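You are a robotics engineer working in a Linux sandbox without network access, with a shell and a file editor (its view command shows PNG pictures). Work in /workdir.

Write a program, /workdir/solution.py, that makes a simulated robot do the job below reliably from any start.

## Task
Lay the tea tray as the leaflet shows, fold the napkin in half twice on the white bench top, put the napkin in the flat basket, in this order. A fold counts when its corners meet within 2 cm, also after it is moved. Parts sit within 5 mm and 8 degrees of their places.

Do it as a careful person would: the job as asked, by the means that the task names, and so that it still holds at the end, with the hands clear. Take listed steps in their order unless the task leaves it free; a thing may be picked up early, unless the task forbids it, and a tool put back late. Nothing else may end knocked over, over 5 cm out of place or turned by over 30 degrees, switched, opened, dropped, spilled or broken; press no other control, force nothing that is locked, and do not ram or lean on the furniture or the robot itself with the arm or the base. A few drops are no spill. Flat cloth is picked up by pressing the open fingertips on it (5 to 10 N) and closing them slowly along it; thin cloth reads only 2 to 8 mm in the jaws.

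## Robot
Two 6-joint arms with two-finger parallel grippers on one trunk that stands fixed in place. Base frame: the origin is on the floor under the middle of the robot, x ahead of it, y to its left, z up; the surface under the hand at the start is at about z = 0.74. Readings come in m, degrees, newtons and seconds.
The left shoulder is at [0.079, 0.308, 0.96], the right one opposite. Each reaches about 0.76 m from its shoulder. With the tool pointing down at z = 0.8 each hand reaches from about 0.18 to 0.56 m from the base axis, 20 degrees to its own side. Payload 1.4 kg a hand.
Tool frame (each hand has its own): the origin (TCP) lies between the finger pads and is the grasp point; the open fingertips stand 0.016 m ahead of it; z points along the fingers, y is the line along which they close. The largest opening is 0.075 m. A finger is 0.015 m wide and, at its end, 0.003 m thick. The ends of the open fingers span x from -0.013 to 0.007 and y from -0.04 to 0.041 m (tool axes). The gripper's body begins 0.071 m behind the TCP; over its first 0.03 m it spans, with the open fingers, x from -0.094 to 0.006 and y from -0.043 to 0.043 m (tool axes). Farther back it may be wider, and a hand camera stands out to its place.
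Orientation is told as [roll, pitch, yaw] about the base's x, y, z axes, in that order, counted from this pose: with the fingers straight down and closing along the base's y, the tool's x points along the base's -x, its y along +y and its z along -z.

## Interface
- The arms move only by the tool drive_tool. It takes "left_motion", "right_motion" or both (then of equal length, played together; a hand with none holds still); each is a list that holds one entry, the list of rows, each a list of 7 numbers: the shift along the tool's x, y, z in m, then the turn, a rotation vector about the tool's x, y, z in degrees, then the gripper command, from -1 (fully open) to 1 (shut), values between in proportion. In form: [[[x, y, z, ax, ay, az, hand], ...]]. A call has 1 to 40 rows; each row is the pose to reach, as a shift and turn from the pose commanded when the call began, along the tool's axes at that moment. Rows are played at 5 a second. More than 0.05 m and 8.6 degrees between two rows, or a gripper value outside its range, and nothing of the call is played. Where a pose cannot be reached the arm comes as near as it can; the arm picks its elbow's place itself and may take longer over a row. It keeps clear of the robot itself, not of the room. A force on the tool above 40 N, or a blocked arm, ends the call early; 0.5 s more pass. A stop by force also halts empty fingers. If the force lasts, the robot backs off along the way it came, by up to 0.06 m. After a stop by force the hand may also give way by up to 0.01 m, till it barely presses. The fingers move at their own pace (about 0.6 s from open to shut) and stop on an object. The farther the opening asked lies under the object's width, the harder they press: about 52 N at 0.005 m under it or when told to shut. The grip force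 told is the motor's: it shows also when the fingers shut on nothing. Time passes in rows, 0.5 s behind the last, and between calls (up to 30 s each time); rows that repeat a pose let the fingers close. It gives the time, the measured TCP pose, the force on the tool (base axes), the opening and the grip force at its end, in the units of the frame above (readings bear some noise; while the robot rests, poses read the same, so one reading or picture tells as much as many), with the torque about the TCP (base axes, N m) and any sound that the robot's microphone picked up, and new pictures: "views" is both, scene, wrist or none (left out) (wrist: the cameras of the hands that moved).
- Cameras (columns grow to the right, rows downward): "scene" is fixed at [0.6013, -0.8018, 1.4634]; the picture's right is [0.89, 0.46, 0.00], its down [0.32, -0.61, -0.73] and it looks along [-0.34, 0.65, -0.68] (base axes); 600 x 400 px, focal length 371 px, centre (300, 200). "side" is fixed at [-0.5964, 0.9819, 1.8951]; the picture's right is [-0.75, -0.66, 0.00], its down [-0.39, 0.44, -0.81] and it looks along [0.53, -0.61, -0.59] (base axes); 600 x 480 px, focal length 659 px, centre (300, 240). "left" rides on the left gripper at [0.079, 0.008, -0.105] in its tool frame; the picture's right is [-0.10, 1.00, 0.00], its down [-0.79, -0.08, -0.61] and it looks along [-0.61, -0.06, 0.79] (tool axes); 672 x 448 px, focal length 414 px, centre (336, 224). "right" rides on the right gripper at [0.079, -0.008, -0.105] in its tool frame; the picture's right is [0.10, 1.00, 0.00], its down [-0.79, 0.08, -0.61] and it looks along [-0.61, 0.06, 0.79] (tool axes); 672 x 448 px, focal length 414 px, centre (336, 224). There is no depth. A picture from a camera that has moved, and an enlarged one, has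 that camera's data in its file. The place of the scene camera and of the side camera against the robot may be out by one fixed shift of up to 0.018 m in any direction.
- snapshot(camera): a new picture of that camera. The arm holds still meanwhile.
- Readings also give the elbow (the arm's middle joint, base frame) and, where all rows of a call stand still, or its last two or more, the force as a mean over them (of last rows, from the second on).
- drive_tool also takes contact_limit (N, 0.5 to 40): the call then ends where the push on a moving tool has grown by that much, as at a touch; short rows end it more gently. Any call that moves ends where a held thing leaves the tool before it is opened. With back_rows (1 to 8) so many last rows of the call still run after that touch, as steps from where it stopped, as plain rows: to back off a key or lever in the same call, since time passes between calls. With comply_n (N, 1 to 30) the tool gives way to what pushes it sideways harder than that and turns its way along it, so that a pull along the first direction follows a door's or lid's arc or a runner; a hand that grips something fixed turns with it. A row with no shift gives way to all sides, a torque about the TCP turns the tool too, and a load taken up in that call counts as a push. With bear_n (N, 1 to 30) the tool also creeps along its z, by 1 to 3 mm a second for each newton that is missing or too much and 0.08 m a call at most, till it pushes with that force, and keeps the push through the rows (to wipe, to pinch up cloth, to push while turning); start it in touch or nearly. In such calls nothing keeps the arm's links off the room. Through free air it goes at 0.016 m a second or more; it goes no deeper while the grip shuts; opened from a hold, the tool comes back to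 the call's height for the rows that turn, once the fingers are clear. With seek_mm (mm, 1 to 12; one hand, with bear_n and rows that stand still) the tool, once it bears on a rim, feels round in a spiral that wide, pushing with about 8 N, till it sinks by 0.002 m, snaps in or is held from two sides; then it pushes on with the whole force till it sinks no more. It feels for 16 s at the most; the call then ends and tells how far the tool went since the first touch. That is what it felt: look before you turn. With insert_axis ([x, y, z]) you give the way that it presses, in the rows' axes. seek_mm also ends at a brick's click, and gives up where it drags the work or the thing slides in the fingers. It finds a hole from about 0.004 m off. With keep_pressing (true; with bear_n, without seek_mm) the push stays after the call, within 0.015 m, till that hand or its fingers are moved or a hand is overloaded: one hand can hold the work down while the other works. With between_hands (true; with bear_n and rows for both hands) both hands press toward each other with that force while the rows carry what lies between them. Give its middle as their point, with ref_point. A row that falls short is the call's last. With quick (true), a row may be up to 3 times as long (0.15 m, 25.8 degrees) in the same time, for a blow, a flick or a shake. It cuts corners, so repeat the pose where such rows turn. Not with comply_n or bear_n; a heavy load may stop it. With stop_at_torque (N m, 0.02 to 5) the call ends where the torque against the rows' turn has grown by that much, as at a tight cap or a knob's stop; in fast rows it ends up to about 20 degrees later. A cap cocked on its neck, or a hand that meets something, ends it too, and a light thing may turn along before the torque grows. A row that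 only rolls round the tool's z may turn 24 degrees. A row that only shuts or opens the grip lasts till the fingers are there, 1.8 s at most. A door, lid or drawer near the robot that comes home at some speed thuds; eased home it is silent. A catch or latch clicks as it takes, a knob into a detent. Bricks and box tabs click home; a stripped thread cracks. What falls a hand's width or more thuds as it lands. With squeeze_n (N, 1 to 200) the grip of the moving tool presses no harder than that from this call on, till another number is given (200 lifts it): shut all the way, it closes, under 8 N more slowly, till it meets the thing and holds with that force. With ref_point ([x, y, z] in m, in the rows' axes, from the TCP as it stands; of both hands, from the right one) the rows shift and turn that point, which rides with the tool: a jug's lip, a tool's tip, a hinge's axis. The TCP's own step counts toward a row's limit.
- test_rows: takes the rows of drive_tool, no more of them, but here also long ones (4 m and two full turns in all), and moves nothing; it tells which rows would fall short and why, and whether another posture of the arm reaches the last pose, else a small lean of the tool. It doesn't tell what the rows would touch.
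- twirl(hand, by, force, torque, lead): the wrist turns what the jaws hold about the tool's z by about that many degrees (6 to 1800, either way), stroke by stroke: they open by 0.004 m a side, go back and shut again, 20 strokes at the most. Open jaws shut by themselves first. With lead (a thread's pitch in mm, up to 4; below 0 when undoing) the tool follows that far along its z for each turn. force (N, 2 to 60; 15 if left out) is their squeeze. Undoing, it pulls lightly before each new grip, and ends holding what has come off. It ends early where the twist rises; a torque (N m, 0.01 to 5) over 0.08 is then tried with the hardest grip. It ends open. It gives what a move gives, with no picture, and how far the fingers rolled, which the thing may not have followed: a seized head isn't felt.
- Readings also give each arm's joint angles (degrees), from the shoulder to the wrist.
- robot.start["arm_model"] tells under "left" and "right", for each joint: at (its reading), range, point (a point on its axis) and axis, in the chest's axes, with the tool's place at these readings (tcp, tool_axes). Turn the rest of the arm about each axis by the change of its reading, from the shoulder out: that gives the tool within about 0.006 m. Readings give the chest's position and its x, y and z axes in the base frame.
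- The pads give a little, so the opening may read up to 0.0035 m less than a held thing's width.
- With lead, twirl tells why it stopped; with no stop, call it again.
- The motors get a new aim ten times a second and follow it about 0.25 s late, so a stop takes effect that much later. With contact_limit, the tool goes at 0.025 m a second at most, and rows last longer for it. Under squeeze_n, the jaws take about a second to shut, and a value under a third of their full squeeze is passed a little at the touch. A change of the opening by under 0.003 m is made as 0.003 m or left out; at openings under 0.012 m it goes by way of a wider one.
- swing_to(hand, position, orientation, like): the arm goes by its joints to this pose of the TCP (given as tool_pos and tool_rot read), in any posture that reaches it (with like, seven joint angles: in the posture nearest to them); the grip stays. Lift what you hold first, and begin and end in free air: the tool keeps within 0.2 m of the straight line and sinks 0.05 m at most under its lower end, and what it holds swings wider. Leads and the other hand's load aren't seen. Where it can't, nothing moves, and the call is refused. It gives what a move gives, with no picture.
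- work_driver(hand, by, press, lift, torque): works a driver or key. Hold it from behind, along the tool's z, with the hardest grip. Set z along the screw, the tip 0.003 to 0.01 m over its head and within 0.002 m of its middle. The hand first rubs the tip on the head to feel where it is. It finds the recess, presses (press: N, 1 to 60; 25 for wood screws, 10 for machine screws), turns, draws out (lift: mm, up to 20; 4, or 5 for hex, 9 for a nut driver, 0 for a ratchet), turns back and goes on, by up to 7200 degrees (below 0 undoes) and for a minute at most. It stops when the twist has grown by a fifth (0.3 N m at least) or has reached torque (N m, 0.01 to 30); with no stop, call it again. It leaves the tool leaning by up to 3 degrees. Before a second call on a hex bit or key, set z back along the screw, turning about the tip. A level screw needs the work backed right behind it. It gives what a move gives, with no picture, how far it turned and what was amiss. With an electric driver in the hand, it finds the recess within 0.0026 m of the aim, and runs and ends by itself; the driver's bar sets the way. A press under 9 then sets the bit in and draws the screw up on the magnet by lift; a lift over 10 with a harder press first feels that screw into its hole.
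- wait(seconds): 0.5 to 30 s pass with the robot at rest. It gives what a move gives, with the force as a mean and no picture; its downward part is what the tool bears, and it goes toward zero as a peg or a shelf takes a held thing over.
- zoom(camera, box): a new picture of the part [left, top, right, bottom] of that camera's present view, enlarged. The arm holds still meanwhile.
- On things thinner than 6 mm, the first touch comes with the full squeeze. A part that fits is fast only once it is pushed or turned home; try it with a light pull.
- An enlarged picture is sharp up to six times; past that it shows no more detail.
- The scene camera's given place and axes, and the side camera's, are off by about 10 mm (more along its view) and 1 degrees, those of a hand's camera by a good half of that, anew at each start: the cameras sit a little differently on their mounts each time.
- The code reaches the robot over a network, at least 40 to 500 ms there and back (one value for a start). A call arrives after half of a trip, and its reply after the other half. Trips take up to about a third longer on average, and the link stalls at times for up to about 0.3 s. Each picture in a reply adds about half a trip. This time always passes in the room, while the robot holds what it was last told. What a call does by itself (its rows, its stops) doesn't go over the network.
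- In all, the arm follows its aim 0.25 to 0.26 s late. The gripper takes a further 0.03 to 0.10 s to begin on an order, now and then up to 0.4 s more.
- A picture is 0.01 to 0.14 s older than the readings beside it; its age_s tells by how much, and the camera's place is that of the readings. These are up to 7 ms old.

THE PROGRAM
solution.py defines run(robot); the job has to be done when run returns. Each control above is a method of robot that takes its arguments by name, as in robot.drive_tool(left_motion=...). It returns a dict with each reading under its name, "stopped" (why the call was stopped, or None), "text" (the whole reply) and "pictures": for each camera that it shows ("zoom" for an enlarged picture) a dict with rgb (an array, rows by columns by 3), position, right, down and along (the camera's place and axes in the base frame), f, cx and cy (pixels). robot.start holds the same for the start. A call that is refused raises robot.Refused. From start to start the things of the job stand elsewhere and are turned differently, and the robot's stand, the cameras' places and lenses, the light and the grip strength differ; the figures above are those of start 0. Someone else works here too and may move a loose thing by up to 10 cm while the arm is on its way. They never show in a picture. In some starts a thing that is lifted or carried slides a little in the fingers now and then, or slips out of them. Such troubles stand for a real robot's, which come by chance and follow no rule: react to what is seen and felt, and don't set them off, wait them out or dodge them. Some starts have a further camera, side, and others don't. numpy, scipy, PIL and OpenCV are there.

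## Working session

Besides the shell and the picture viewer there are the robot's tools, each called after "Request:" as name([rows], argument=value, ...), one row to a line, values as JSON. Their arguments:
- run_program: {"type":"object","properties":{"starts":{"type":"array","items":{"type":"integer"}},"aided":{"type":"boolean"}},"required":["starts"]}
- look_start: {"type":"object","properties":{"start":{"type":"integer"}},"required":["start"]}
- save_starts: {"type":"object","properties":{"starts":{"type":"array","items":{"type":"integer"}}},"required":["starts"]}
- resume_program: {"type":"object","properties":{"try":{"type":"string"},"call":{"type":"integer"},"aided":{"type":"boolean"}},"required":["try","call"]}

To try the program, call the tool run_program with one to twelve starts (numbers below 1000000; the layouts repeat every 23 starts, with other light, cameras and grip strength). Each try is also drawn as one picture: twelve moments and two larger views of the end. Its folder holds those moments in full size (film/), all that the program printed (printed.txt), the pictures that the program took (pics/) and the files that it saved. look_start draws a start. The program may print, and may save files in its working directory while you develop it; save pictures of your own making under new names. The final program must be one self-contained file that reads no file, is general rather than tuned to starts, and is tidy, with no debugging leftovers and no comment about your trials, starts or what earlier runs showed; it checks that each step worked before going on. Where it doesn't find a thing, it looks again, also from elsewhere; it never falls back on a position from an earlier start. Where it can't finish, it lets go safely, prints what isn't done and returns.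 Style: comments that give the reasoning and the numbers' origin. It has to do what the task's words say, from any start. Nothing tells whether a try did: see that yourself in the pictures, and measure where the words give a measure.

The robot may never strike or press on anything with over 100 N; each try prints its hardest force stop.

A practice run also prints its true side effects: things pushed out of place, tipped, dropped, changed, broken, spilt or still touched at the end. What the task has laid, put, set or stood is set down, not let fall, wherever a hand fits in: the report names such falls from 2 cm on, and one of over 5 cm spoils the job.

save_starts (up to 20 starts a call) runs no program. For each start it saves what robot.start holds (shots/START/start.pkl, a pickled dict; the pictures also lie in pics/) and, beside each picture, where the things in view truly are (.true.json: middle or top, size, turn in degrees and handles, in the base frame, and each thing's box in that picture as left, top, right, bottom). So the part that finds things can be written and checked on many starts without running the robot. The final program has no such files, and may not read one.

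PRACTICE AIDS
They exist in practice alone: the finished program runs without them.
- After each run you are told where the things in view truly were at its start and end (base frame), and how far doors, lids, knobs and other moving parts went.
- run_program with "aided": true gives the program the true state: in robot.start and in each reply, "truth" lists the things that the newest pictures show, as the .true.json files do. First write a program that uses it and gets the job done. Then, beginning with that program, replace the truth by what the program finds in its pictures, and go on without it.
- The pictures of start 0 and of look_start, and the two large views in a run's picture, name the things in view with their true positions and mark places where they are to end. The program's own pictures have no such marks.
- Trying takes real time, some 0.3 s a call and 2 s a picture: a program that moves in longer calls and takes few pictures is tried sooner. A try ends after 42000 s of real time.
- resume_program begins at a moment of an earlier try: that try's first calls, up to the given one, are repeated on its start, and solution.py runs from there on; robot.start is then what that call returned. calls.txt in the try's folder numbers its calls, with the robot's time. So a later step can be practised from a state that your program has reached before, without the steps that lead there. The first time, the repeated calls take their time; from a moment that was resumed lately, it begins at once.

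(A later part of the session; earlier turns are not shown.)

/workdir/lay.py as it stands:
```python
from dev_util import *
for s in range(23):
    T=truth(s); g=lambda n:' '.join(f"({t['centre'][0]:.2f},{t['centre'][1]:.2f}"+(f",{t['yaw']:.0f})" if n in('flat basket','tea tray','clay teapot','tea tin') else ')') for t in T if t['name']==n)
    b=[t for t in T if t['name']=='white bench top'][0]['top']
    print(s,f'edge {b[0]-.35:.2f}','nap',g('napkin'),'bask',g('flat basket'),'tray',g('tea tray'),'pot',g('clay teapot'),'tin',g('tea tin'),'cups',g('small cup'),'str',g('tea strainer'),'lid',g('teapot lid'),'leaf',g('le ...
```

```bash
cd /workdir && cat src/10_geometry.py src/20_arm.py src/25_body.py src/50_room.py exp/nap.py exp/devlog.py mk.sh build.sh dry.py
```

```text
from collections import namedtuple
from contextlib import suppress
from copy import copy
from functools import cached_property, partial
from itertools import chain, islice, product

import cv2
import numpy as np
from scipy.optimize import least_squares
from scipy.spatial import cKDTree
from scipy.spatial.distance import cdist
from scipy.spatial.transform import Rotation

BENCH = 0.74
UP = np.array([0.0, 0.0, 1.0])
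FINGERS_DOWN = np.diag([-1.0, 1.0, -1.0])
rad = np.radians


class Trouble(Exception):
    """A step did not work; the caller may look again and retry."""


def turn(vector):
    """Rotation matrix of a rotation vector."""
    return cv2.Rodrigues(np.asarray(vector, float))[0]


def turn_of(matrix):
    """Rotation vector of a rotation matrix."""
    return Rotation.from_matrix(matrix).as_rotvec()


def about_z(angle):
    return turn([0.0, 0.0, angle])


def hand_axes(yaw, tilt):
    """Tool axes with level jaws, the fingers leaning by tilt toward the compass direction yaw."""
    return about_z(yaw) @ turn([0.0, -tilt, 0.0]) @ FINGERS_DOWN


def wrapped(angle):
    return (angle + np.pi) % (2 * np.pi) - np.pi


def heading(vector):
    return np.arctan2(vector[1], vector[0])


def flat(angle):
    return np.array([np.cos(angle), np.sin(angle), 0.0])


def unit(vector):
    return vector / np.linalg.norm(vector, axis=-1, keepdims=True)


def at_height(point, z):
    return np.array([point[0], point[1], z])


def apart(a, b):
    """Distance of two points as seen from above."""
    return float(np.hypot(a[0] - b[0], a[1] - b[1]))


def squared_up(matrix):
    u, _, v = np.linalg.svd(matrix)
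    return u @ v


# ---------------------------------------------------------------- the arms

JOINTS = [0, 1, 3, 4, 5, 6]  # the third of the seven readings is not a joint
FULL_GAP = 0.075
FINGERTIP = 0.016  # ahead of the TCP
# Nominal place and rotation vector of each hand camera in its tool frame.
MOUNTS = {'left': ([0.0792, 0.0079, -0.1054], [-0.4969, -0.5473, 1.6017]),
          'right': ([0.0794, -0.0078, -0.1045], [-0.5336, -0.4839, 1.4153])}
# How far each joint trails its command when it slides (friction over stiffness).
FRICTION = rad([0.24, 0.65, 0.55, 0.42, 0.40, 0.40])
# The joints' stiffness in N m per radian, from how far the arm gives under a known push.
STIFFNESS = np.array([80.0, 80.0, 80.0, 10.0, 10.0, 10.0])
# How far each joint gives beyond its reading, per metre of lever to the hand's weight.
GIVE = np.array([0.0, 0.02, 0.0, 0.18, 0.2, 0.0])
# The elbow is straight at 14 degrees. Near that the arm can no longer correct its reach, and
# the joints' friction reads as a force large enough to stop it; so it stays well bent if it can.
LEAST_ELBOW, EASY_ELBOW = rad(22), rad(44)


class Arm:
    """Kinematics, calibration and state of one arm.

    Joint angles are always the motors' readings. Poses are true ones: the
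    wrist sits some degrees off its readings and the whole arm a few
    centimetres off its place, which `offset` and `shift` make good.
    """

    def __init__(self, start, side):
        model, chest = start['arm_model'][side], np.array(start['chest position'])
        self.side, self.sign = side, 1 if side == 'left' else -1
        self.model_at = rad(model['at'])[JOINTS]
        self.low, self.high = rad(model['range'])[JOINTS].T + rad([[2.5], [-2.5]])
        self.low[2] = LEAST_ELBOW
        self.points = np.array(model['point'])[JOINTS] + chest
        self.axes = unit(np.array(model['axis'])[JOINTS])
        self.tcp = np.array(model['tcp']) + chest
        self.tool_axes = squared_up(np.array(model['tool_axes']).T)
        self.offset, self.shift = np.zeros(6), np.zeros(3)
        self.mount, self.mount_axes = np.array(MOUNTS[side][0]), turn(MOUNTS[side][1])
        self.q = self.model_at.copy()
        self.read(start)
        self.jaws = self.gap            # the opening last asked for
        self.goal = self.q.copy()       # where the joints were last meant to go
        self.drag = np.zeros(6)         # the command's lead over that, against friction
        self.sag = np.zeros(6)          # and against load, learnt from the readings
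        self.aim = self.chain(self.q)[:2]
        self.load = self.held = None    # the part in the fingers, and its pose in the tool frame
        self.way_back = None          # the move that would return it
        self.white = np.full(3, 150, np.float32)  # the bench as this hand's camera last saw it

    def chain(self, q):
        """Tool place and axes, and each joint's point and axis, of the ideal arm."""
        axes, place = np.eye(3), np.zeros(3)
        points, directions = np.empty((6, 3)), np.empty((6, 3))
        for i in range(6):
            point = self.points[i]
            points[i], directions[i] = axes @ point + place, axes @ self.axes[i]
            step = turn(self.axes[i] * (q[i] - self.model_at[i]))
            place, axes = place + axes @ (point - step @ point), axes @ step
        return axes @ self.tcp + place, axes @ self.tool_axes, points, directions

    def unchain(self, place, axes, seed, low, high):
        """Joint angles of the ideal arm for a pose, and how far they miss it."""
        q, miss = np.clip(seed, low, high), np.inf
        for _ in range(40):
            p, r, points, directions = self.chain(q)
            error = np.r_[place - p, 0.2 * turn_of(axes @ r.T)]
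            before, miss = miss, np.linalg.norm(error)
            if miss < 3e-5 or abs(before - miss) < 2e-3 * miss:
                break
            jacobian = np.vstack([np.cross(directions, p - points).T, 0.2 * directions.T])
            step = np.linalg.solve(jacobian.T @ jacobian + 1e-5 * np.eye(6), jacobian.T @ error)
            q = np.clip(q + step * min(1.0, 0.5 / (abs(step).max() + 1e-9)), low, high)
        return q, miss

    def joints_read_at(self, place, axes):
        """Joint readings behind a pose reading, which is finer than they are."""
        return self.unchain(place, axes, self.q, self.low - 0.08, self.high + 0.08)[0]

    def read(self, reply):
        self.q = rad(reply[self.side + '_joint angles'])[JOINTS]
        axes = Rotation.from_euler('xyz', reply[self.side + '_tool_rot'], degrees=True).as_matrix()
        self.q = self.joints_read_at(np.array(reply[self.side + '_tool_pos']), axes @ FINGERS_DOWN)
        self.gap = reply[self.side + '_finger_gap']
        self.force = np.array(reply[self.side + '_force'])

    def give(self, q):
        place, axes, points, directions = self.chain(q)
        lever = place - 0.1 * axes[:, 2] - points
        return GIVE * (directions[:, 1] * lever[:, 0] - directions[:, 0] * lever[:, 1])

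    def true_chain(self, q):
        place, axes, points, _ = self.chain(q + self.offset + self.give(q + self.offset))
        return place + self.shift, axes, points + self.shift

    def pose(self, q=None):
        return self.true_chain(self.q if q is None else q)[:2]

    def bearing(self, place):
        """Compass direction and distance of a place from the shoulder's upright axis."""
        way = place - self.shift - self.points[0]
        return heading(way), np.hypot(way[0], way[1])

    def solve(self, place, axes, seed=None):
        """Joint readings that put the tool truly at this pose, or None."""
        if seed is None:
            azimuth = self.bearing(place)[0]
            twist = wrapped(heading(axes[:, 1]) - np.pi / 2 - azimuth)
            seed = np.array([-self.sign * azimuth, 0.6, 1.4, 0.9, np.pi / 2, self.sign * twist])
        q, miss = self.unchain(place - self.shift, axes, seed + self.offset,
                               self.low + self.offset, self.high + self.offset)
        return q - self.offset - self.give(q - self.give(q)) if miss < 3e-4 else None

    def tips(self):
        place, axes = self.pose()
        return place + FINGERTIP * axes[:, 2]

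    def lead_per_newton(self, q):
        """The command's lead that presses the fingertips straight down.

        A command that merely lies below the bench would also tip the hand, for the joints give unequally.
        """
        place, axes, points, directions = self.chain(q + self.offset)
        return -np.cross(directions, place + FINGERTIP * axes[:, 2] - points)[:, 2] / STIFFNESS

    def rows(self, track, gaps, pushes):
        """drive_tool rows for a track of joint angles, led ahead by friction, sag and the push."""
        place, axes = self.aim
        rows = []
        for q, gap, push in zip(track, gaps, pushes):
            self.drag = np.clip(self.drag + 6 * (q - self.goal), -FRICTION, FRICTION)
            self.goal = q
            lead = self.drag + self.sag + push * self.lead_per_newton(q)
            self.aim = self.chain(np.clip(q + lead, self.low - 0.035, self.high + 0.035))[:2]
            rows.append([*(axes.T @ (self.aim[0] - place)), *np.degrees(turn_of(axes.T @ self.aim[1])),
                         np.clip(1 - 2 * gap / FULL_GAP, -1, 1)])
        self.jaws = gaps[-1]
        return [[[float(value) for value in row] for row in rows]]

    def learn_miss(self):
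        """Lead the next command by what the last one missed; a joint that must turn back crosses its friction."""
        miss = self.goal - self.q
        back = (miss * self.drag < 0) & (abs(miss) > rad(0.12))
        self.drag[back] = 0.5 * FRICTION[back] * np.sign(miss[back])
        self.sag = np.clip(self.sag + 0.9 * miss, -rad(4), rad(4))


class Body:
    """Moves the arms and takes their pictures."""

    def __init__(self, robot):
        self.robot = robot
        self.left, self.right = self.arms = Arm(robot.start, 'left'), Arm(robot.start, 'right')

    def other(self, arm):
        return self.right if arm is self.left else self.left

    def take(self, reply):
        for arm in self.arms:
            arm.read(reply)
        return reply

    def play(self, tracks, gaps=None, pushes=None, **options):
        """Play joint tracks ({arm: rows}) of equal length; gaps and pushes give each arm's opening and downward push."""
        count = len(next(iter(tracks.values())))
        plans = {arm: (track, np.broadcast_to((gaps or {}).get(arm, arm.jaws), count),
                       np.broadcast_to((pushes or {}).get(arm, 0.0), count)) for arm, track in tracks.items()}
        for first in range(0, count, 40):
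            motions = {arm.side + '_motion': arm.rows(*(column[first:first + 40] for column in plan))
                       for arm, plan in plans.items()}
            reply = self.take(self.robot.drive_tool(**motions, **options))
            if reply['stopped'] or 'out of reach' in reply['text']:
                for arm in tracks:
                    self.lose_aim(arm)
                return False
        return True

    @staticmethod
    def lose_aim(arm):
        """After a stop the robot's command lies about where the arm is."""
        arm.goal, arm.drag, arm.sag = arm.q.copy(), np.zeros(6), np.zeros(6)
        arm.aim = arm.chain(arm.q)[:2]

    def renew_aim(self, arm):
        """In free air, command the present pose outright, so that the command is known again."""
        place, axes = arm.chain(arm.q)[:2]
        angles = Rotation.from_matrix(axes @ FINGERS_DOWN).as_euler('xyz', degrees=True)
        self.lose_aim(arm)
        try:
            self.take(self.robot.swing_to(hand=arm.side, position=place.tolist(), orientation=angles.tolist(),
                                          like=np.insert(np.degrees(arm.q), 2, 0.0).tolist()))
        except self.robot.Refused:
            pass

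    def settle(self, arms, within=0.001, tries=4):
        """Nudge the command till the readings are at the goal."""
        for _ in range(tries):
            off = [arm for arm in arms if np.linalg.norm(arm.pose()[0] - arm.pose(arm.goal)[0]) > within]
            if not off:
                break
            for arm in off:
                arm.learn_miss()
            self.play({arm: [arm.goal] for arm in off})

    def look(self, arm):
        picture = self.robot.snapshot(camera=arm.side)['pictures'][arm.side]
        return View(picture, arm)


def filled(corners, step):
    """Joint postures with more put between them, so that no joint turns by over `step` at once."""
    return [corners[0]] + [q for a, b in zip(corners, corners[1:])
                           for q in np.linspace(a, b, 2 + int(abs(b - a).max() / step))[1:]]


def paced(arm, corners, step, sweep=rad(6.5)):
    """Rows through joint postures, at most `step` metres and `sweep` apart, easing in and out."""
    fine = np.array(filled(corners, 0.1))
    poses = [arm.pose(q) for q in fine]
    lengths = [max(np.linalg.norm(b[0] - a[0]) / step, np.linalg.norm(turn_of(b[1] @ a[1].T)) / sweep, 1e-6)
               for a, b in zip(poses, poses[1:])]
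    along = np.r_[0, np.cumsum(lengths)]
    count = int(np.ceil(along[-1] + 1))
    speeds = np.minimum(1, 0.5 * np.minimum(np.arange(1, count + 1), np.arange(count, 0, -1)))
    marks = np.cumsum(speeds) / speeds.sum() * along[-1]
    return np.array([np.interp(marks, along, column) for column in fine.T]).T


def straight(arm, start, place, axes, spacing=0.015):
    """Postures along a straight line from posture `start` to a pose, or None."""
    p, r = arm.pose(start)
    swing = turn_of(axes @ r.T)
    count = int(max(np.linalg.norm(place - p) / spacing, np.linalg.norm(swing) / 0.12)) + 1
    track = [start]
    for t in np.arange(1, count + 1) / count:
        track.append(arm.solve(p + t * (place - p), turn(t * swing) @ r, track[-1]))
        if track[-1] is None:
            return None
    return track


# ---------------------------------------------------------------- keeping clear

def finger_balls():
    """Balls (x, y, z, radius) that fill one finger, in the tool frame with y from its inner face."""
    balls = []
    for z in (0.014, 0.008, 0.001, -0.008, -0.019, -0.032, -0.047, -0.062):
        radius = np.interp(z, [-0.07, -0.051, -0.013, 0.016], [0.026, 0.021, 0.007, 0.003]) / 2
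        far = np.interp(z, [-0.065, -0.033, 0.001, 0.016], [-0.09, -0.048, -0.018, -0.0054])
        count = int((0.006 - far) / max(2.5 * radius, 0.008)) + 1
        balls += [(x, radius, z, radius) for x in np.linspace(far + radius, 0.006 - radius, count)]
    return np.array(balls)


FINGER_BALLS = finger_balls()
OPEN_FINGERS = np.vstack([(FINGER_BALLS + [0, FULL_GAP / 2, 0, 0]) * [1, side, 1, 1] for side in (1, -1)])
# The gripper's body, the wrist behind it (0.044 off the TCP) and the camera's rod, with some room to spare.
HAND_BALLS = np.array([(x, y, -0.09, 0.022) for x in (-0.076, -0.044, -0.012) for y in (-0.028, 0, 0.028)]
                      + [(-0.044, 0, z, 0.04) for z in (-0.125, -0.16, -0.2)]
                      + [(x, 0, -0.116, 0.012) for x in (0.005, 0.025, 0.045, 0.065)])
# The slab that carries the shoulders, as the robot's own reach test bounds it.
SLAB_FRONT, SLAB_TOP, SLAB_HALF = 0.15, 0.85, 0.52
# From the camera toward the middle of what the fingers leave free of its picture (tool axes).
< truncated lines 336-341 >
    place, axes, joints = arm.true_chain(q)
    finger = FINGER_BALLS + [0, gap / 2, 0, 0]
    camera = np.r_[arm.mount - 0.009 * arm.mount_axes[:, 2], 0.017]
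    hand = np.vstack([finger, finger * [1, -1, 1, 1], HAND_BALLS, camera])
    motor = joints[5] + 0.065 * unit(np.cross(np.cross(axes[:, 2], joints[4] - joints[5]), axes[:, 2])) + 0.03 * -axes[:, 2]
    links = np.vstack([motor, np.linspace(joints[3], joints[2], 6), np.linspace(joints[2], joints[1], 6)[1:4]])
    return np.vstack([place + hand[:, :3] @ axes.T, links]), np.r_[hand[:, 3], np.full(len(links), 0.045)]


def rim_points(landmark, half, top):
    """Points along the top of a landmark's rectangular rim."""
    t = np.linspace(-1, 1, 60)
    square = np.vstack([np.c_[t, 0 * t + side][:, ::way] for side in (-1, 1) for way in (-1, 1)])
    return np.c_[landmark.place[:2] + square * half @ landmark.axes[:2, :2].T, np.full(len(square), top)]


class Room:
    """What is known to stand on the bench, and the ways round it."""

    def __init__(self, body):
        self.body, self.parts = body, []
        self.tray = self.basket = None
        self.leaflet = Leaflet([0.63, 0.0, BENCH], 0.0, 1.0)
        self.unknown = 0.08        # up to this height anything may stand, till the parts are found
        self.label_known = False   # whether the tin's turn has been read off an edge of its label

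    def others(self, part):
        return [other for other in self.parts if other is not part]

    def note_label(self, tin, view, others=()):
        self.label_known |= read_label(tin, view, others, guess=not self.label_known)

    def gauge(self, arm, near=(), alone=False):
        """A function that tells the least distance of the arm (posture, opening) from everything.

        The parts in `near` are being worked on and may come 8 mm closer. `alone` leaves the other arm out.
        """
        things = [part.at(part.kind.shape.skin) for part in self.parts if part not in near and part is not arm.load]
        things += [rim_points(thing, half, top) for thing, half, top
                   in ((self.tray, TRAY_HALF, TRAY_RIM), (self.basket, BASKET_HALF, BASKET_RIM)) if thing]
        trees = [(cKDTree(np.vstack(points)), allowance) for points, allowance
                 in ((things, 0.0), ([part.at(part.kind.shape.skin) for part in near], 0.008)) if points]
        other = self.body.other(arm)
        other_centres, other_radii = arm_balls(other, other.goal, other.jaws)
        fingers, ground = 2 * len(FINGER_BALLS), BENCH + self.unknown
        load = arm.load and arm.held[0] + arm.load.kind.shape.skin[::3] @ arm.held[1].T

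        def clearance(q, gap):
            centres, radii = arm_balls(arm, q, gap)
            distances = [] if alone else [(cdist(centres, other_centres) - radii[:, None] - other_radii).min() - 0.01]
            centres, radii = centres[:-3], radii[:-3]
            distances += [(centres[fingers:, 2] - radii[fingers:]).min() - ground, centres[:, 2].min() - ground + 0.012]
            if load is not None:
                place, axes = arm.pose(q)
                centres, radii = np.vstack([centres, place + load @ axes.T]), np.r_[radii, np.zeros(len(load))]
            for gaps in (from_trunk(centres), self.leaflet.distance(centres),
                         *(tree.query(centres, distance_upper_bound=0.1)[0] + more for tree, more in trees)):
                distances.append((gaps - radii).min())
            # The robot refuses to bring the camera or the open fingers near its trunk, and goes by its readings in that.
            place, axes = arm.chain(q)[:2]
            guarded = np.vstack([OPEN_FINGERS, np.r_[MOUNTS[arm.side][0], 0.006]])
            return min(*distances, (from_trunk(place + guarded[:, :3] @ axes.T) - guarded[:, 3]).min() - 0.02)
        return clearance

    def route(self, arm, goal, gap, near=()):
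        """Postures from where the arm is to `goal` that keep clear, or None.

        A part may slip from the fingers, so it stays upright and as low as it can: each 25 mm
        above its lower end counts as much as going the way once more.
        """
        clearance = self.gauge(arm, near)
        ends = [(arm.pose(q)[0], clearance(q, gap) - 0.002) for q in (arm.goal, goal)]

        def clear(q):
            # 15 mm all round, or what the two ends leave while the hand is near them.
            return q is not None and clearance(q, gap) > min(
                0.015, *(space + 0.1 * apart(arm.pose(q)[0], end) for end, space in ends))
        best, least = None, np.inf
        for bow in (0, 0.04, -0.04, 0.08, -0.08, 0.13, -0.13, 0.2, -0.2):
            stations = sweep(arm, arm.goal, goal, bow)
            places = np.array([place for place, _, _ in stations])
            steps = np.linalg.norm(np.gradient(places, axis=0), axis=1) + 1e-3
            rises, cost = [], steps.sum()
            for step, (place, axes, seed) in zip(steps, stations):
                if cost < least:
                    rises.append(next((rise for rise in RISES if clear(drawn_in(arm, place + rise * UP, axes, seed))), np.inf))
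                    cost += step * rises[-1] / (0.025 if arm.load else 0.2)
            if cost < least:
                track = over_rises(arm, stations, rises, goal)
                if track and all(map(clear, track)):
                    best, least = track, cost
        return best

    def follow(self, arm, track, step=0.04, gap=None, **options):
        """Move through postures in free air."""
        if not self.body.play({arm: paced(arm, track, step)}, None if gap is None else {arm: gap}, **options):
            self.body.renew_aim(arm)
            raise Trouble(f'the {arm.side} arm was stopped on its way')

    def go(self, arm, goal, gap=FULL_GAP, near=()):
        """Take the empty hand to a posture; False if there is no clear way."""
        track = self.route(arm, goal, max(gap, arm.jaws), near)
        if track:
            self.follow(arm, track, gap=gap)
        return bool(track)

    def park(self, arm):
        """Take the hand up and out to its own side."""
        goal = arm.solve(np.array([0.22, 0.55 * arm.sign, 1.02]), hand_axes(0.9 * arm.sign, 0.3))
        if abs(goal - arm.goal).max() > 0.2 and not self.go(arm, goal):
            raise Trouble(f'no way to take the {arm.side} arm aside')

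    def peer(self, arm, spot, yaw, tilt, distance):
        """A picture of a spot, from as near to this direction (degrees) and distance as can be, or None."""
        clearance = self.gauge(arm)
        options = product((0, 15, -15, 35, -35), (0, 8, -8, 16, 26, 36), (1, 0.88, 1.12, 0.76, 1.3))
        for swing, lean, share in sorted(options, key=lambda o: abs(o[0]) / 2 + abs(o[1]) + 60 * abs(o[2] - 1)):
            axes = hand_axes(rad(yaw + swing), rad(tilt + lean))
            goal = arm.solve(spot - axes @ (share * distance * SIGHT_LINE + arm.mount), axes)
            try:
                if goal is not None and goal[2] > EASY_ELBOW and clearance(goal, FULL_GAP) > 0.02 and self.go(arm, goal):
                    return self.body.look(arm)
            except Trouble:
                break
        return None


def from_trunk(points):
    """Distance of points from the slab and the two shoulder posts on it."""
    x, y, z = points.T
    beyond = np.maximum(np.c_[x - SLAB_FRONT, abs(y) - SLAB_HALF, z - SLAB_TOP], 0)
    return np.minimum(np.linalg.norm(beyond, axis=1), np.maximum(np.hypot(x - 0.06, abs(y) - 0.3) - 0.06, z - 1.02))


def drawn_in(arm, place, axes, seed):
    """The posture for a pose; where reach runs out, the hand draws back toward the shoulder. None if that fails."""
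    there = arm.pose(seed)
    if np.allclose(there[0], place, atol=1e-4) and np.allclose(there[1], axes, atol=1e-3):
        return seed
    back = -flat(arm.bearing(place)[0])
    postures = (arm.solve(place + by * back, axes, seed) for by in (0, 0.008, 0.02, 0.04, 0.07, 0.11))
    return next((q for q in postures if q is not None and q[2] > min(seed[2], EASY_ELBOW) - 0.03), None)


def lifted(arm, q, z):
    """Postures that raise the TCP to a height, as far as it will go."""
    (place, axes), track = arm.pose(q), [q]
    for height in np.linspace(place[2], z, int((z - place[2]) / 0.015) + 2)[1:] if z > place[2] + 0.002 else ():
        higher = drawn_in(arm, at_height(place, height), axes, track[-1])
        track += [] if higher is None else [higher]
    return track


def sweep(arm, start, end, bow):
    """Stations (place, axes, posture near it) on the joints' way, bowed aside in a half ellipse that deep."""
    p, far = arm.pose(start)[0], arm.pose(end)[0]
    aside = flat(heading(far - p) + np.pi / 2)
    count = int(max((np.linalg.norm(far - p) + 2 * abs(bow)) / 0.02, abs(end - start).max() / 0.12)) + 3
    stations = []
    for angle in np.linspace(0, np.pi, count):
        q = start + (end - start) * (angle / np.pi + (1 - np.cos(angle)) / 2) / 2
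        place, axes = arm.pose(q)
        if arm.load:
            place, axes = at_height(place, min(p[2], far[2])), turn(np.cross(axes @ arm.held[1][:, 2], UP)) @ axes
        stations.append((place + bow * np.sin(angle) * aside, axes, q))
    return stations


def over_rises(arm, stations, rises, goal):
    """A track, in steps of 0.06 rad at most, that passes each station and its neighbours that high up, or None."""
    index = np.arange(len(rises))
    heights = np.array([place[2] for place, _, _ in stations]) + rises
    heights[[0, -1]] = np.maximum(heights[[0, -1]], [arm.pose(q)[0][2] for q in (arm.goal, goal)])
    if arm.load or max(rises) > 0:
        heights = (heights - 0.025 * np.maximum(abs(index - index[:, None]) - 1, 0)).max(axis=1)
    corners = [drawn_in(arm, at_height(place, z), axes, seed) for (place, axes, seed), z in zip(stations, heights)]
    if any(q is None for q in corners):
        return None
    return filled(lifted(arm, arm.goal, heights[0]) + corners[1:-1] + lifted(arm, goal, heights[-1])[::-1], 0.06)


import os,re
def setup(robot):
    n=re.search(r'start(\d+)',os.getcwd()).group(1)
    if 'arm_model' not in robot.start or 'scene' not in robot.start.get('pictures',{}):
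        first=pickle.load(open(f'/workdir/runs/{FIRST_RUN}_start{n}/log.pkl','rb'))['start']
        now={**first,**robot.start,'pictures':first['pictures']}; robot=LOG[0]=Logged(robot); robot.start=robot.last=now; things=first['truth']
        B=Body(type('R',(),{'start':first})); B.robot=robot
        for a in B.arms: a.read(now); a.jaws=a.gap
    else:
        robot=LOG[0]=Logged(robot); B=Body(robot); things=robot.start['truth']
    room=Room(B); c=CALS[n]
    for a in B.arms:
        o,sh,m,r=map(np.array,c[a.side]); a.offset,a.shift,a.mount,a.mount_axes=o,sh,m,turn(r); B.renew_aim(a)
    room.tray,room.basket=Tray(*c['marks'][0]),Basket(*c['marks'][1]); room.unknown=0; room.leaflet=Leaflet([.69,0,BENCH],0.,1.)
    K={'small cup':CUP,'tea tin':TIN,'tea strainer':STRAINER,'teapot lid':LID,'clay teapot':TEAPOT}
    for t in things:
        if t['name'] in K:
            p=at_height(t['centre'],BENCH); R=about_z(rad(t['yaw']))
            room.parts.append(Part(K[t['name']],p-R@[.022,.0145,0]*(t['name']=='clay teapot'),R))
    return robot,room,n
FIRST_RUN='031'
def nap(robot,label=''):
    for t in robot.last.get('truth',[]):
        if t['name']=='napkin':
            C=np.array(t['own_corners']); d=lambda i,j:((C[i]-C[j])*1e3@about_z(getattr(nap,'ang',0.))).round().astype(int)[:2].tolist()
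            if label: trace('NAP',label,'top %d'%((t['top_z']-BENCH)*1e3),'open',t['lies_open'],'x',d(3,0),d(2,1),'y',d(0,1),d(3,2),'max %d'%(cdist(C,C).max()*1e3),'z',((C[:,2]-BENCH)*1e3).round().astype(int))
            return C
def shot(robot,at,half=55):
    p=robot.start['pictures']['scene']; l=np.array([p['right'],p['down'],p['along']])@(at-p['position']); u=np.array([p['cx'],p['cy']])+p['f']*l[:2]/l[2]
    robot.zoom(camera='scene',box=[int(u[0]-1.5*half),int(u[1]-half),int(u[0]+1.5*half),int(u[1]+half)])
import pickle, time
class Logged:
    """dev only: records every call"""
    def __init__(s,robot):
        s.__dict__.update(r=robot,start=robot.start,Refused=robot.Refused,log=[],tag='',last=robot.start,truth={})
    def __getattr__(s,n):
        f=getattr(s.r,n)
        def call(**k):
            r=f(**k)
            if 'clock' in r: s.last=r
            rec={a:b for a,b in r.items() if a!='pictures'}
            rec['pictures']={c:dict({a:b for a,b in p.items() if a!='rgb'},png=cv2.imencode('.png',np.asarray(p['rgb']))[1]) for c,p in r.get('pictures',{}).items()}
            s.log.append(dict(n=len(s.log)+1,call=n,args=k,tag=s.tag,r=rec))
            return r
        return call
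    def extra(s): return [l for l in s.last['text'].split('\n') if not l.startswith(('left_','right_','chest','clock','left joints','right joints'))]
    def save(s,**k): pickle.dump(dict(start=s.start,log=s.log,**k),open('log.pkl','wb'))
LOG=[None]
def trace(*a):
    r=LOG[0]; print(len(r.log) if r else '',*[np.array2string(x,precision=3,suppress_small=True,separator=',').replace(' ','') if isinstance(x,np.ndarray) else x for x in a],file=TRACE)
    if r and a[0] in('HOP',): r.tag=a[1]
import sys,io
TRACE=open('trace.txt','w',buffering=1)

def save_room(robot,room):
    robot.save(cal={a.side:(a.offset,a.shift,a.mount,a.mount_axes) for a in room.body.arms},marks=[t and (*t.place[:2],t.yaw) for t in (room.tray,room.basket)])
#!/bin/sh
cd /workdir; cat src/*.py exp/devlog.py exp/cals.py exp/nap.py "$@" > solution.py
#!/bin/bash
cd /workdir
if [ -z "$1" ]; then cat src/*.py > solution.py; else cat src/*.py exp/devlog.py "$@" > solution.py; fi
cat src/*.py > lib.py
python3 -c "import ast;ast.parse(open('solution.py').read())"; date
# dry run with a crude cloth stand-in: dry.py 100,101 [v]
exec(open('t44.py').read().split("S={}")[0]); S={}
def trace(*a):
    if a[0]=='FIRST': S['s']=G['Strip'](a[1],a[2])
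    if a[0]=='draw': S['f']=1
    if a[0]=='grip': S['g']=1
    if a[0]=='down': S['p']=1
    if verbose or a[0] in('FIRST','SECOND','CARRY','GAVE UP') or 'Traceback' in str(a[0]): print(*[np.round(x,2) if isinstance(x,(float,np.ndarray)) else x for x in a],end=' | ')
G['Body']=FB; G['shot']=lambda *a:None; G['picture']=lambda *a:None; G['save_room']=lambda r,room: print(' rows',room.body.n,'apart',round(room.body.worst,3),'%.0fs'%(time.time()-t0))
nap0=G['nap']; init=FB.__init__
def keep(s,r): init(s,r); S['B']=s
FB.__init__=keep
def fake_nap(robot,label=''):
    C=nap0(robot,'').copy()
    if 'f' in S:
        s=S['s']; C=np.array([s.at(.152*k,.075,0) for k in (1,-1,-1,1)])
        if 'g' in S: C[1:3]=S['B'].right.tips()+.019*flat(s.way)+.02*UP
        if 'p' in S: C[1:3]=C[0]
    return C
G['nap']=fake_nap
for n in (sys.argv[1].split(',')):
    class R: start=dict(load(int(n)%23),truth=truth(int(n)%23)); Refused=Exception; wait=lambda **k:dict(R.start,pictures={})
    G['trace']=trace; S.clear(); G['os'].getcwd=lambda:'start'+n; print(n,end=' '); t0=time.time(); G['run'](R); sys.stdout.flush()
```

```bash
cd /workdir && cat src/30_view.py src/80_napkin.py; python3 lay.py
```

```text
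# ---------------------------------------------------------------- pictures

class View:
    """A hand camera's picture; its pose follows the arm's calibration."""

    def __init__(self, picture, arm):
        self.rgb = np.asarray(picture['rgb'])[..., :3]
        self.f, self.centre = picture['f'], np.array([picture['cx'], picture['cy']])
        self.size = np.array(self.rgb.shape[1::-1])
        self.place = np.array(picture['position'], float)
        self.axes = squared_up(np.array([picture['right'], picture['down'], picture['along']]).T)
        self.arm, self.tints = arm, {}
        tool = self.axes @ turn(MOUNTS[arm.side][1]).T
        self.q, self.gap = arm.joints_read_at(self.place - tool @ MOUNTS[arm.side][0], tool), arm.gap
        self.recalibrate()

    def recalibrate(self):
        place, axes = self.arm.pose(self.q)
        self.place, self.axes = place + axes @ self.arm.mount, axes @ self.arm.mount_axes

    def moved(self, place, axes):
        """The same picture, taken for one from another camera pose."""
        other = copy(self)
        other.place, other.axes, other.colour = place, axes, self.colour
        return other

    def without(self, parts):
        """The same picture with these parts, and 6 pixels round them, counted as hidden."""
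        other = self.moved(self.place, self.axes)
        other.clear = self.clear.copy()
        for part in parts:
            other.clear[cv2.dilate(part.mask(self), np.ones((13, 13))) > 0] = 0
        return other

    def changed(self, change):
        return self.moved(self.place + change[:3], turn(change[3:]) @ self.axes)

    def pixels(self, points):
        local = (np.asarray(points) - self.place) @ self.axes
        return self.centre + self.f * local[..., :2] / np.maximum(local[..., 2:], 1e-3)

    def edge(self, points, ways, outward):
        """Pixels of points on edges that run along `ways`, and the edges' outward normals in the picture."""
        pixels = self.pixels(points)
        normals = unit(self.pixels(points + 1e-4 * ways) - pixels + 1e-12)[:, ::-1] * [1, -1]
        return pixels, normals * np.sign(((self.pixels(points + 1e-4 * outward) - pixels) * normals).sum(axis=1))[:, None]

    def rays(self, pixels):
        local = (np.asarray(pixels, float) - self.centre) / self.f
        return np.concatenate([local, np.ones_like(local[..., :1])], axis=-1) @ self.axes.T

    def on_level(self, pixels, z):
        rays = self.rays(pixels)
        return self.place + rays * (z - self.place[2]) / np.minimum(rays[..., 2:], -1e-3)

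    def inside(self, pixels, margin=2):
        return ((pixels > margin) & (pixels < self.size - margin)).all(axis=-1)

    @cached_property
    def clear(self):
        """1 where the picture shows the room, 0 where the camera's own gripper is in the way."""
        mask = np.ones(self.rgb.shape[:2], np.uint8)
        outlines = finger_pixels(self, self.arm.mount, self.arm.mount_axes, FINGER_SHADOW)
        for outline in outlines:
            cv2.fillPoly(mask, [np.round(outline).astype(np.int32)], 0)
        mask[int(outlines[:, 0, 1].min()) - 45:] = 0
        return cv2.erode(mask, np.ones((5, 5), np.uint8)).astype(np.float32)

    def shows(self, pixels, margin=2):
        return self.inside(pixels, margin) & (sample(self.clear, pixels) > 0.99)

    @cached_property
    def colour(self):
        """The picture with its cast and exposure taken out: the white bench is about (1, 1, 1)."""
        rgb = self.rgb.astype(np.float32) + 2
        pixels = grid_over([2, 2], self.size, 4)
        spots = self.on_level(pixels, BENCH)
        on_bench = (spots[..., 0] > 0.2) & (spots[..., 0] < 0.85) & (abs(spots[..., 1]) < 0.75) & self.shows(pixels)
        some = sample(rgb, pixels)[on_bench]
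        grey = some[(some.min(axis=1) > 0.8 * some.max(axis=1)) & (some[:, 1] > 0.45 * self.arm.white[1])]
        if len(grey) > 500:
            self.arm.white = np.median(grey[grey[:, 1] >= np.percentile(grey[:, 1], 50)], axis=0)
        return rgb / self.arm.white

    def from_above(self, image, grid, z):
        """An image of this view, redrawn on a grid of places (..., 2) at height z; 0 where unseen."""
        pixels = self.pixels(np.concatenate([grid, np.full(grid.shape[:-1] + (1,), z)], axis=-1))
        return sample(image * self.clear, pixels) * self.inside(pixels)


def grid_over(low, high, step):
    return np.stack(np.meshgrid(np.arange(low[0], high[0], step), np.arange(low[1], high[1], step),
                                indexing='ij'), axis=-1)


def ramp(values, zero, one):
    return np.clip((values - zero) / (one - zero), 0, 1).astype(np.float32)


def sample(image, pixels):
    """Image values at sub-pixel places; the last axis is the colour, if there is one."""
    where = np.asarray(pixels, np.float32).reshape(-1, pixels.shape[-2], 2) - 0.5
    values = cv2.remap(image, where, None, cv2.INTER_LINEAR, borderMode=cv2.BORDER_REPLICATE)
    return values.reshape(pixels.shape[:-1] + image.shape[2:])


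def peak_of(curves):
    """Sub-sample place and height of each row's highest point."""
    rows = np.arange(len(curves))
    best = curves[:, 1:-1].argmax(axis=1) + 1
    a, b, c = curves[rows, best - 1], curves[rows, best], curves[rows, best + 1]
    return best + np.clip(0.5 * (a - c) / np.minimum(a - 2 * b + c, -1e-9), -0.5, 0.5), b


def across(pixels, normals, reach):
    """Half-pixel steps along the normals, and the places that they lead to."""
    steps = np.arange(-reach, reach + 0.25, 0.5)
    return steps, pixels[:, None] + normals[:, None] * steps[:, None]


# ---------------------------------------------------------------- the napkin

NAPKIN = Kind('napkin', None, [((0.14, 0.8), (-0.1, 0.035))], None)
NAPKIN_SIDE = 0.304
LAYER = 0.002
CLOTH_STEP = 0.002
CLOTH_GRID = grid_over([0.13, -0.62], [0.76, 0.42], CLOTH_STEP)


class Cloth:
    """The napkin's outline as seen from above, pieced together from pictures."""

    def __init__(self, room, views, level=BENCH + LAYER):
        views = [view.without(room.parts) for view in views]
        red = sum(view.from_above(tint_of(view, NAPKIN), CLOTH_GRID, level) for view in views)
        shown = sum(view.from_above(view.clear, CLOTH_GRID, level) for view in views)
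        # The tray's wood is reddish too.
        off_tray = (abs(room.tray.local(np.insert(CLOTH_GRID, 2, BENCH, axis=-1))[..., :2]) > TRAY_HALF + 0.008).any(axis=-1)
        self.seen, red = shown > 0.9, red * off_tray / np.maximum(shown, 0.9)
        # Closing by 14 mm takes out the white stripes.
        self.mask = cv2.morphologyEx((red > 0.5).astype(np.uint8), cv2.MORPH_CLOSE, np.ones((7, 7)))
        contour = max(cv2.findContours(self.mask, cv2.RETR_EXTERNAL, cv2.CHAIN_APPROX_NONE)[0], key=len, default=())
        if len(contour) < 60:
            raise Trouble('the napkin is not to be seen')
        columns, rows = contour[:, 0].T
        self.outline = np.insert(CLOTH_GRID[rows, columns], 2, BENCH, axis=1)
        self.sure = cv2.erode(self.seen.astype(np.uint8), np.ones((9, 9)))[rows, columns] > 0
        (x, y), _, degrees = cv2.minAreaRect(self.outline[:, :2].astype(np.float32))
        self.middle, self.axes = np.array([x, y, BENCH]), about_z(rad((degrees + 45) % 90 - 45))
        self.size = np.ptp(self.outline @ self.axes, axis=0)[:2]

    def farthest(self, direction):
        return self.outline[(self.outline @ direction).argmax()]

    def hem(self, point, outward):
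        """Where the line through a point leaves the outline in this direction."""
        near = self.outline[abs((self.outline - point) @ np.cross(UP, outward)) < 0.007]
        reach = (near - point) @ outward
        return point + np.median(reach[reach > reach.max() - 0.008]) * outward

    def middle_of_side(self, outward):
        """The point of a side that lies halfway between the two hems that meet it."""
        along = np.cross(UP, outward)
        ends = [self.hem(self.farthest(outward + way) - 0.018 * outward, way) for way in (along, -along)]
        return self.hem((ends[0] + ends[1]) / 2, outward)


def find_napkin(room, spot, level=BENCH + LAYER):
    """Look at the napkin, which lay about this spot, till all of its outline has been seen."""
    views = []
    for swing in (35, -20, 60, 0, -50, 30):
        arm = min(room.body.arms, key=lambda arm: arm.bearing(spot)[1])
        views += islice(looks_at(room, spot, [swing * -arm.sign], 0, 0.38), 1)
        with suppress(Trouble):
            cloth = Cloth(room, views, level) if views else None
            if cloth and cloth.sure.mean() > 0.97:
                return cloth
            spot = cloth.outline[~cloth.sure].mean(axis=0) if cloth else spot
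    raise Trouble('the napkin is not to be seen whole')


class Pinch(namedtuple('Pinch', 'arm tips yaw side tilt roll')):
    """A hand at the cloth's hem, known by the middle of its fingertips.

    The cloth lies to the left (side 1) or right (-1) of the hand's yaw; `roll` lowers the outer finger.
    """

    @property
    def inward(self):
        return flat(self.yaw + self.side * np.pi / 2)

    def shifted(self, by):
        return self._replace(tips=self.tips + by)

    def posture(self, seed=None):
        axes = turn(self.roll * np.cross(self.inward, UP)) @ hand_axes(self.yaw, self.tilt)
        return self.arm.solve(self.tips - FINGERTIP * axes[:, 2], axes, seed)


def pinch_at(arm, tips, inward, roll):
    side = min((1, -1), key=lambda side: abs(wrapped(heading(inward) - side * np.pi / 2 - arm.bearing(tips)[0])))
    return Pinch(arm, tips, heading(inward) - side * np.pi / 2, side, 0.0, roll)


def leaned(room, pinches, rolls=None, gap=0.0):
    """These pinches with the leans, nearest to their own, at which they are in easy reach and keep clear."""
    choices = []
    for pinch in pinches:
        clearance, found = room.gauge(pinch.arm, alone=True), []
        for tilt, roll in product(rad(np.arange(0, 41, 8)), [pinch.roll] if rolls is None else rolls):
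            option = pinch._replace(tilt=tilt, roll=roll)
            q = option.posture()
            if q is not None and q[2] > EASY_ELBOW and clearance(q, gap) > 0.003:
                cost = np.hypot(tilt - pinch.tilt, roll - pinch.roll) + 0.5 * np.hypot(tilt, roll - 0.15)
                found.append((cost + 4 * max(0, abs(q[5]) - 1.85), option, arm_balls(pinch.arm, q, gap)))
        choices.append(found)
    best, least = None, np.inf
    for pair in sorted(product(*choices), key=lambda pair: sum(choice[0] for choice in pair)):
        costs, options, balls = zip(*pair)
        if sum(costs) > least:
            break
        space = between(*balls) if len(balls) > 1 else 1.0
        if space > 0.012 and sum(costs) + 25 * max(0, 0.04 - space) < least:
            best, least = options, sum(costs) + 25 * max(0, 0.04 - space)
    if not best:
        raise Trouble('the hands do not reach the napkin there')
    return best


def between(one, other):
    """The least distance between two sets of balls."""
    return (cdist(one[0], other[0]) - one[1][:, None] - other[1]).min()


def move_pinches(room, stages, step=0.015, gaps=None, count=None, **options):
    """Move the hands together through stages, each a pinch for every hand; the first is where they are."""
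    tracks = {pinch.arm: [pinch.arm.goal] for pinch in stages[0]}
    for before, after in zip(stages, stages[1:]):
        rows = count or 1 + int(max(max(np.linalg.norm(b.tips - a.tips) / step,
                                        np.linalg.norm([b.yaw - a.yaw, b.tilt - a.tilt, b.roll - a.roll]) / rad(5))
                                    for a, b in zip(before, after)))
        for (a, b), t in product(zip(before, after), np.arange(1, rows + 1) / rows):
            pinch = Pinch(a.arm, *(x + t * (y - x) for x, y in zip(a[1:], b[1:])))
            tracks[a.arm].append(pinch.posture(tracks[a.arm][-1]))
            if tracks[a.arm][-1] is None:
                raise Trouble(f'the {a.arm.side} arm does not reach that far')
    return room.body.play({arm: track[1:] for arm, track in tracks.items()}, gaps, **options)


AIR_ROLLS = rad([-16, -6, 4, 14, 24])


def drape(room, pinches, marks):
    """Stages that take the line between the fingertips through marks: (its middle, its turn from now)."""
    middle = np.mean([pinch.tips for pinch in pinches], axis=0)
    stages, last = [tuple(pinches)], (middle, 0.0)
    for mark in marks:
        count = 1 + int(max(np.linalg.norm(mark[0] - last[0]) / 0.1, abs(mark[1] - last[1]) / 0.5))
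        for t in np.arange(1, count + 1) / count:
            place, angle = (x + t * (y - x) for x, y in zip(last, mark))
            stages.append(leaned(room, [now._replace(tips=place + about_z(angle) @ (first.tips - middle), yaw=first.yaw + angle)
                                        for first, now in zip(pinches, stages[-1])], AIR_ROLLS))
        last = mark
    return stages
0 edge 0.18 nap (0.38,-0.15) bask (0.28,-0.45,-91) tray (0.31,0.22,-93) pot (0.52,0.07,4) tin (0.43,0.40,87) cups (0.58,0.26) (0.44,-0.38) (0.61,-0.47) str (0.56,-0.35) lid (0.44,-0.49) leaf (0.74,-0.14)
1 edge 0.23 nap (0.43,-0.05) bask (0.34,-0.38,-94) tray (0.34,0.30,-93) pot (0.59,0.21,25) tin (0.51,0.38,99) cups (0.63,0.38) (0.63,-0.23) (0.55,-0.38) str (0.59,-0.47) lid (0.52,-0.26) leaf 
2 edge 0.23 nap (0.45,0.05) bask (0.35,-0.28,-99) tray (0.37,0.39,-87) pot (0.58,0.32,0) tin (0.76,0.35,-31) cups (0.65,0.53) (0.68,-0.34) (0.64,-0.24) str (0.55,-0.17) lid (0.55,-0.35) leaf 
3 edge 0.18 nap (0.38,-0.05) bask (0.35,-0.37,13) tray (0.31,0.28,-87) pot (0.52,0.17,-8) tin (0.48,0.43,-46) cups (0.51,0.33) (0.60,-0.55) (0.59,-0.18) str (0.60,-0.00) lid (0.54,-0.46) leaf 
4 edge 0.18 nap (0.33,-0.09) bask (0.29,-0.39,-91) tray (0.31,0.24,-96) pot (0.56,0.14,1) tin (0.50,0.36,23) cups (0.71,0.19) (0.55,-0.42) (0.61,-0.18) str (0.61,-0.34) lid (0.45,-0.33) leaf 
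5 edge 0.23 nap (0.43,-0.05) bask (0.35,-0.35,-102) tray (0.36,0.26,-90) pot (0.58,0.17,-7) tin (0.54,0.40,117) cups (0.67,0.32) (0.63,-0.22) (0.56,-0.44) str (0.52,-0.24) lid (0.67,-0.52) leaf 
6 edge 0.18 nap (0.36,0.10) bask (0.35,-0.20,-102) tray (0.32,0.47,88) pot (0.54,0.41,-46) tin (0.48,0.54,74) cups (0.60,0.26) (0.62,-0.14) (0.46,-0.38) str (0.55,-0.41) lid (0.59,0.01) leaf (0.76,0.16)
7 edge 0.18 nap (0.35,-0.15) bask (0.29,-0.42,-90) tray (0.28,0.22,-83) pot (0.58,0.09,3) tin (0.55,0.27,26) cups (0.46,0.21) (0.45,-0.65) (0.61,-0.32) str (0.56,-0.52) lid (0.54,-0.43) leaf 
8 edge 0.18 nap (0.38,-0.00) bask (0.30,-0.32,-93) tray (0.32,0.42,-77) pot (0.54,0.25,10) tin (0.62,0.45,-54) cups (0.30,0.23) (0.51,-0.21) (0.51,-0.43) str (0.60,-0.33) lid (0.50,-0.30) leaf 
9 edge 0.18 nap (0.38,-0.15) bask (0.31,-0.43,-92) tray (0.35,0.13,-180) pot (0.57,0.18,82) tin (0.48,0.33,-168) cups (0.58,0.00) (0.54,-0.55) (0.57,-0.63) str (0.59,-0.14) lid (0.60,-0.31) leaf 
10 edge 0.18 nap (0.38,-0.00) bask (0.29,-0.31,-86) tray (0.30,0.35,-91) pot (0.53,0.23,-14) tin (0.71,0.34,104) cups (0.48,0.46) (0.55,-0.20) (0.66,-0.27) str (0.46,-0.19) lid (0.57,-0.46) leaf 
11 edge 0.18 nap (0.38,-0.00) bask (0.28,-0.29,-91) tray (0.37,0.49,86) pot (0.55,0.25,-9) tin (0.59,0.38,-148) cups (0.62,0.48) (0.70,-0.27) (0.55,-0.36) str (0.55,-0.45) lid (0.46,-0.28) leaf 
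12 edge 0.18 nap (0.37,-0.11) bask (0.29,-0.39,-85) tray (0.36,0.24,-81) pot (0.57,0.17,180) tin (0.60,0.43,-125) cups (0.55,0.33) (0.58,-0.35) (0.66,-0.44) str (0.52,-0.47) lid (0.56,-0.26) leaf 
13 edge 0.18 nap (0.37,-0.01) bask (0.29,-0.30,-89) tray (0.28,0.33,-90) pot (0.50,0.22,4) tin (0.53,0.44,-97) cups (0.55,0.37) (0.69,-0.43) (0.52,-0.35) str (0.57,-0.15) lid (0.46,-0.49) leaf 
14 edge 0.18 nap (0.36,-0.05) bask (0.33,-0.33,-83) tray (0.33,0.25,-98) pot (0.53,0.19,-96) tin (0.61,0.33,-168) cups (0.39,0.49) (0.51,-0.36) (0.46,-0.53) str (0.67,-0.36) lid (0.58,-0.12) leaf 
15 edge 0.23 nap (0.48,0.04) bask (0.35,-0.22,-84) tray (0.35,0.37,-93) pot (0.55,0.28,-7) tin (0.65,0.47,126) cups (0.35,0.56) (0.55,-0.23) (0.61,-0.38) str (0.50,-0.41) lid (0.67,-0.18) leaf 
16 edge 0.18 nap (0.38,-0.05) bask (0.29,-0.36,-91) tray (0.30,0.24,-93) pot (0.50,0.23,-14) tin (0.49,0.48,78) cups (0.47,0.40) (0.51,-0.26) (0.58,-0.18) str (0.47,-0.39) lid (0.58,-0.35) leaf (0.77,-0.05)
17 edge 0.23 nap (0.39,-0.15) bask (0.36,-0.46,-91) tray (0.34,0.16,-89) pot (0.54,0.09,-6) tin (0.57,0.23,167) cups (0.62,0.36) (0.56,-0.38) (0.58,-0.54) str (0.63,-0.14) lid (0.71,-0.37) leaf 
18 edge 0.23 nap (0.42,-0.16) bask (0.38,-0.43,-98) tray (0.35,0.15,-85) pot (0.59,0.19,-22) tin (0.36,0.34,1) cups (0.66,0.34) (0.58,-0.38) (0.68,-0.41) str (0.57,-0.48) lid (0.72,-0.57) leaf 
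19 edge 0.23 nap (0.45,-0.06) bask (0.34,-0.34,-84) tray (0.36,0.28,-90) pot (0.56,0.19,3) tin (0.76,0.27,-118) cups (0.49,0.48) (0.54,-0.30) (0.53,-0.40) str (0.71,-0.32) lid (0.74,-0.41) leaf 
20 edge 0.18 nap (0.46,-0.14) bask (0.32,-0.44,-91) tray (0.32,0.15,-95) pot (0.53,0.16,176) tin (0.44,0.32,-13) cups (0.61,0.33) (0.58,-0.32) (0.48,-0.53) str (0.48,-0.41) lid (0.58,-0.59) leaf 
21 edge 0.23 nap (0.41,-0.05) bask (0.37,-0.32,-92) tray (0.37,0.24,-90) pot (0.57,0.18,1) tin (0.38,0.45,-75) cups (0.55,0.37) (0.63,-0.20) (0.59,-0.47) str (0.58,-0.32) lid (0.37,-0.52) leaf (0.75,0.06)
22 edge 0.18 nap (0.41,-0.11) bask (0.29,-0.40,-84) tray (0.31,0.20,-90) pot (0.56,0.14,9) tin (0.47,0.29,65) cups (0.67,0.26) (0.66,-0.37) (0.53,-0.43) str (0.58,-0.28) lid (0.64,-0.53) leaf 
```

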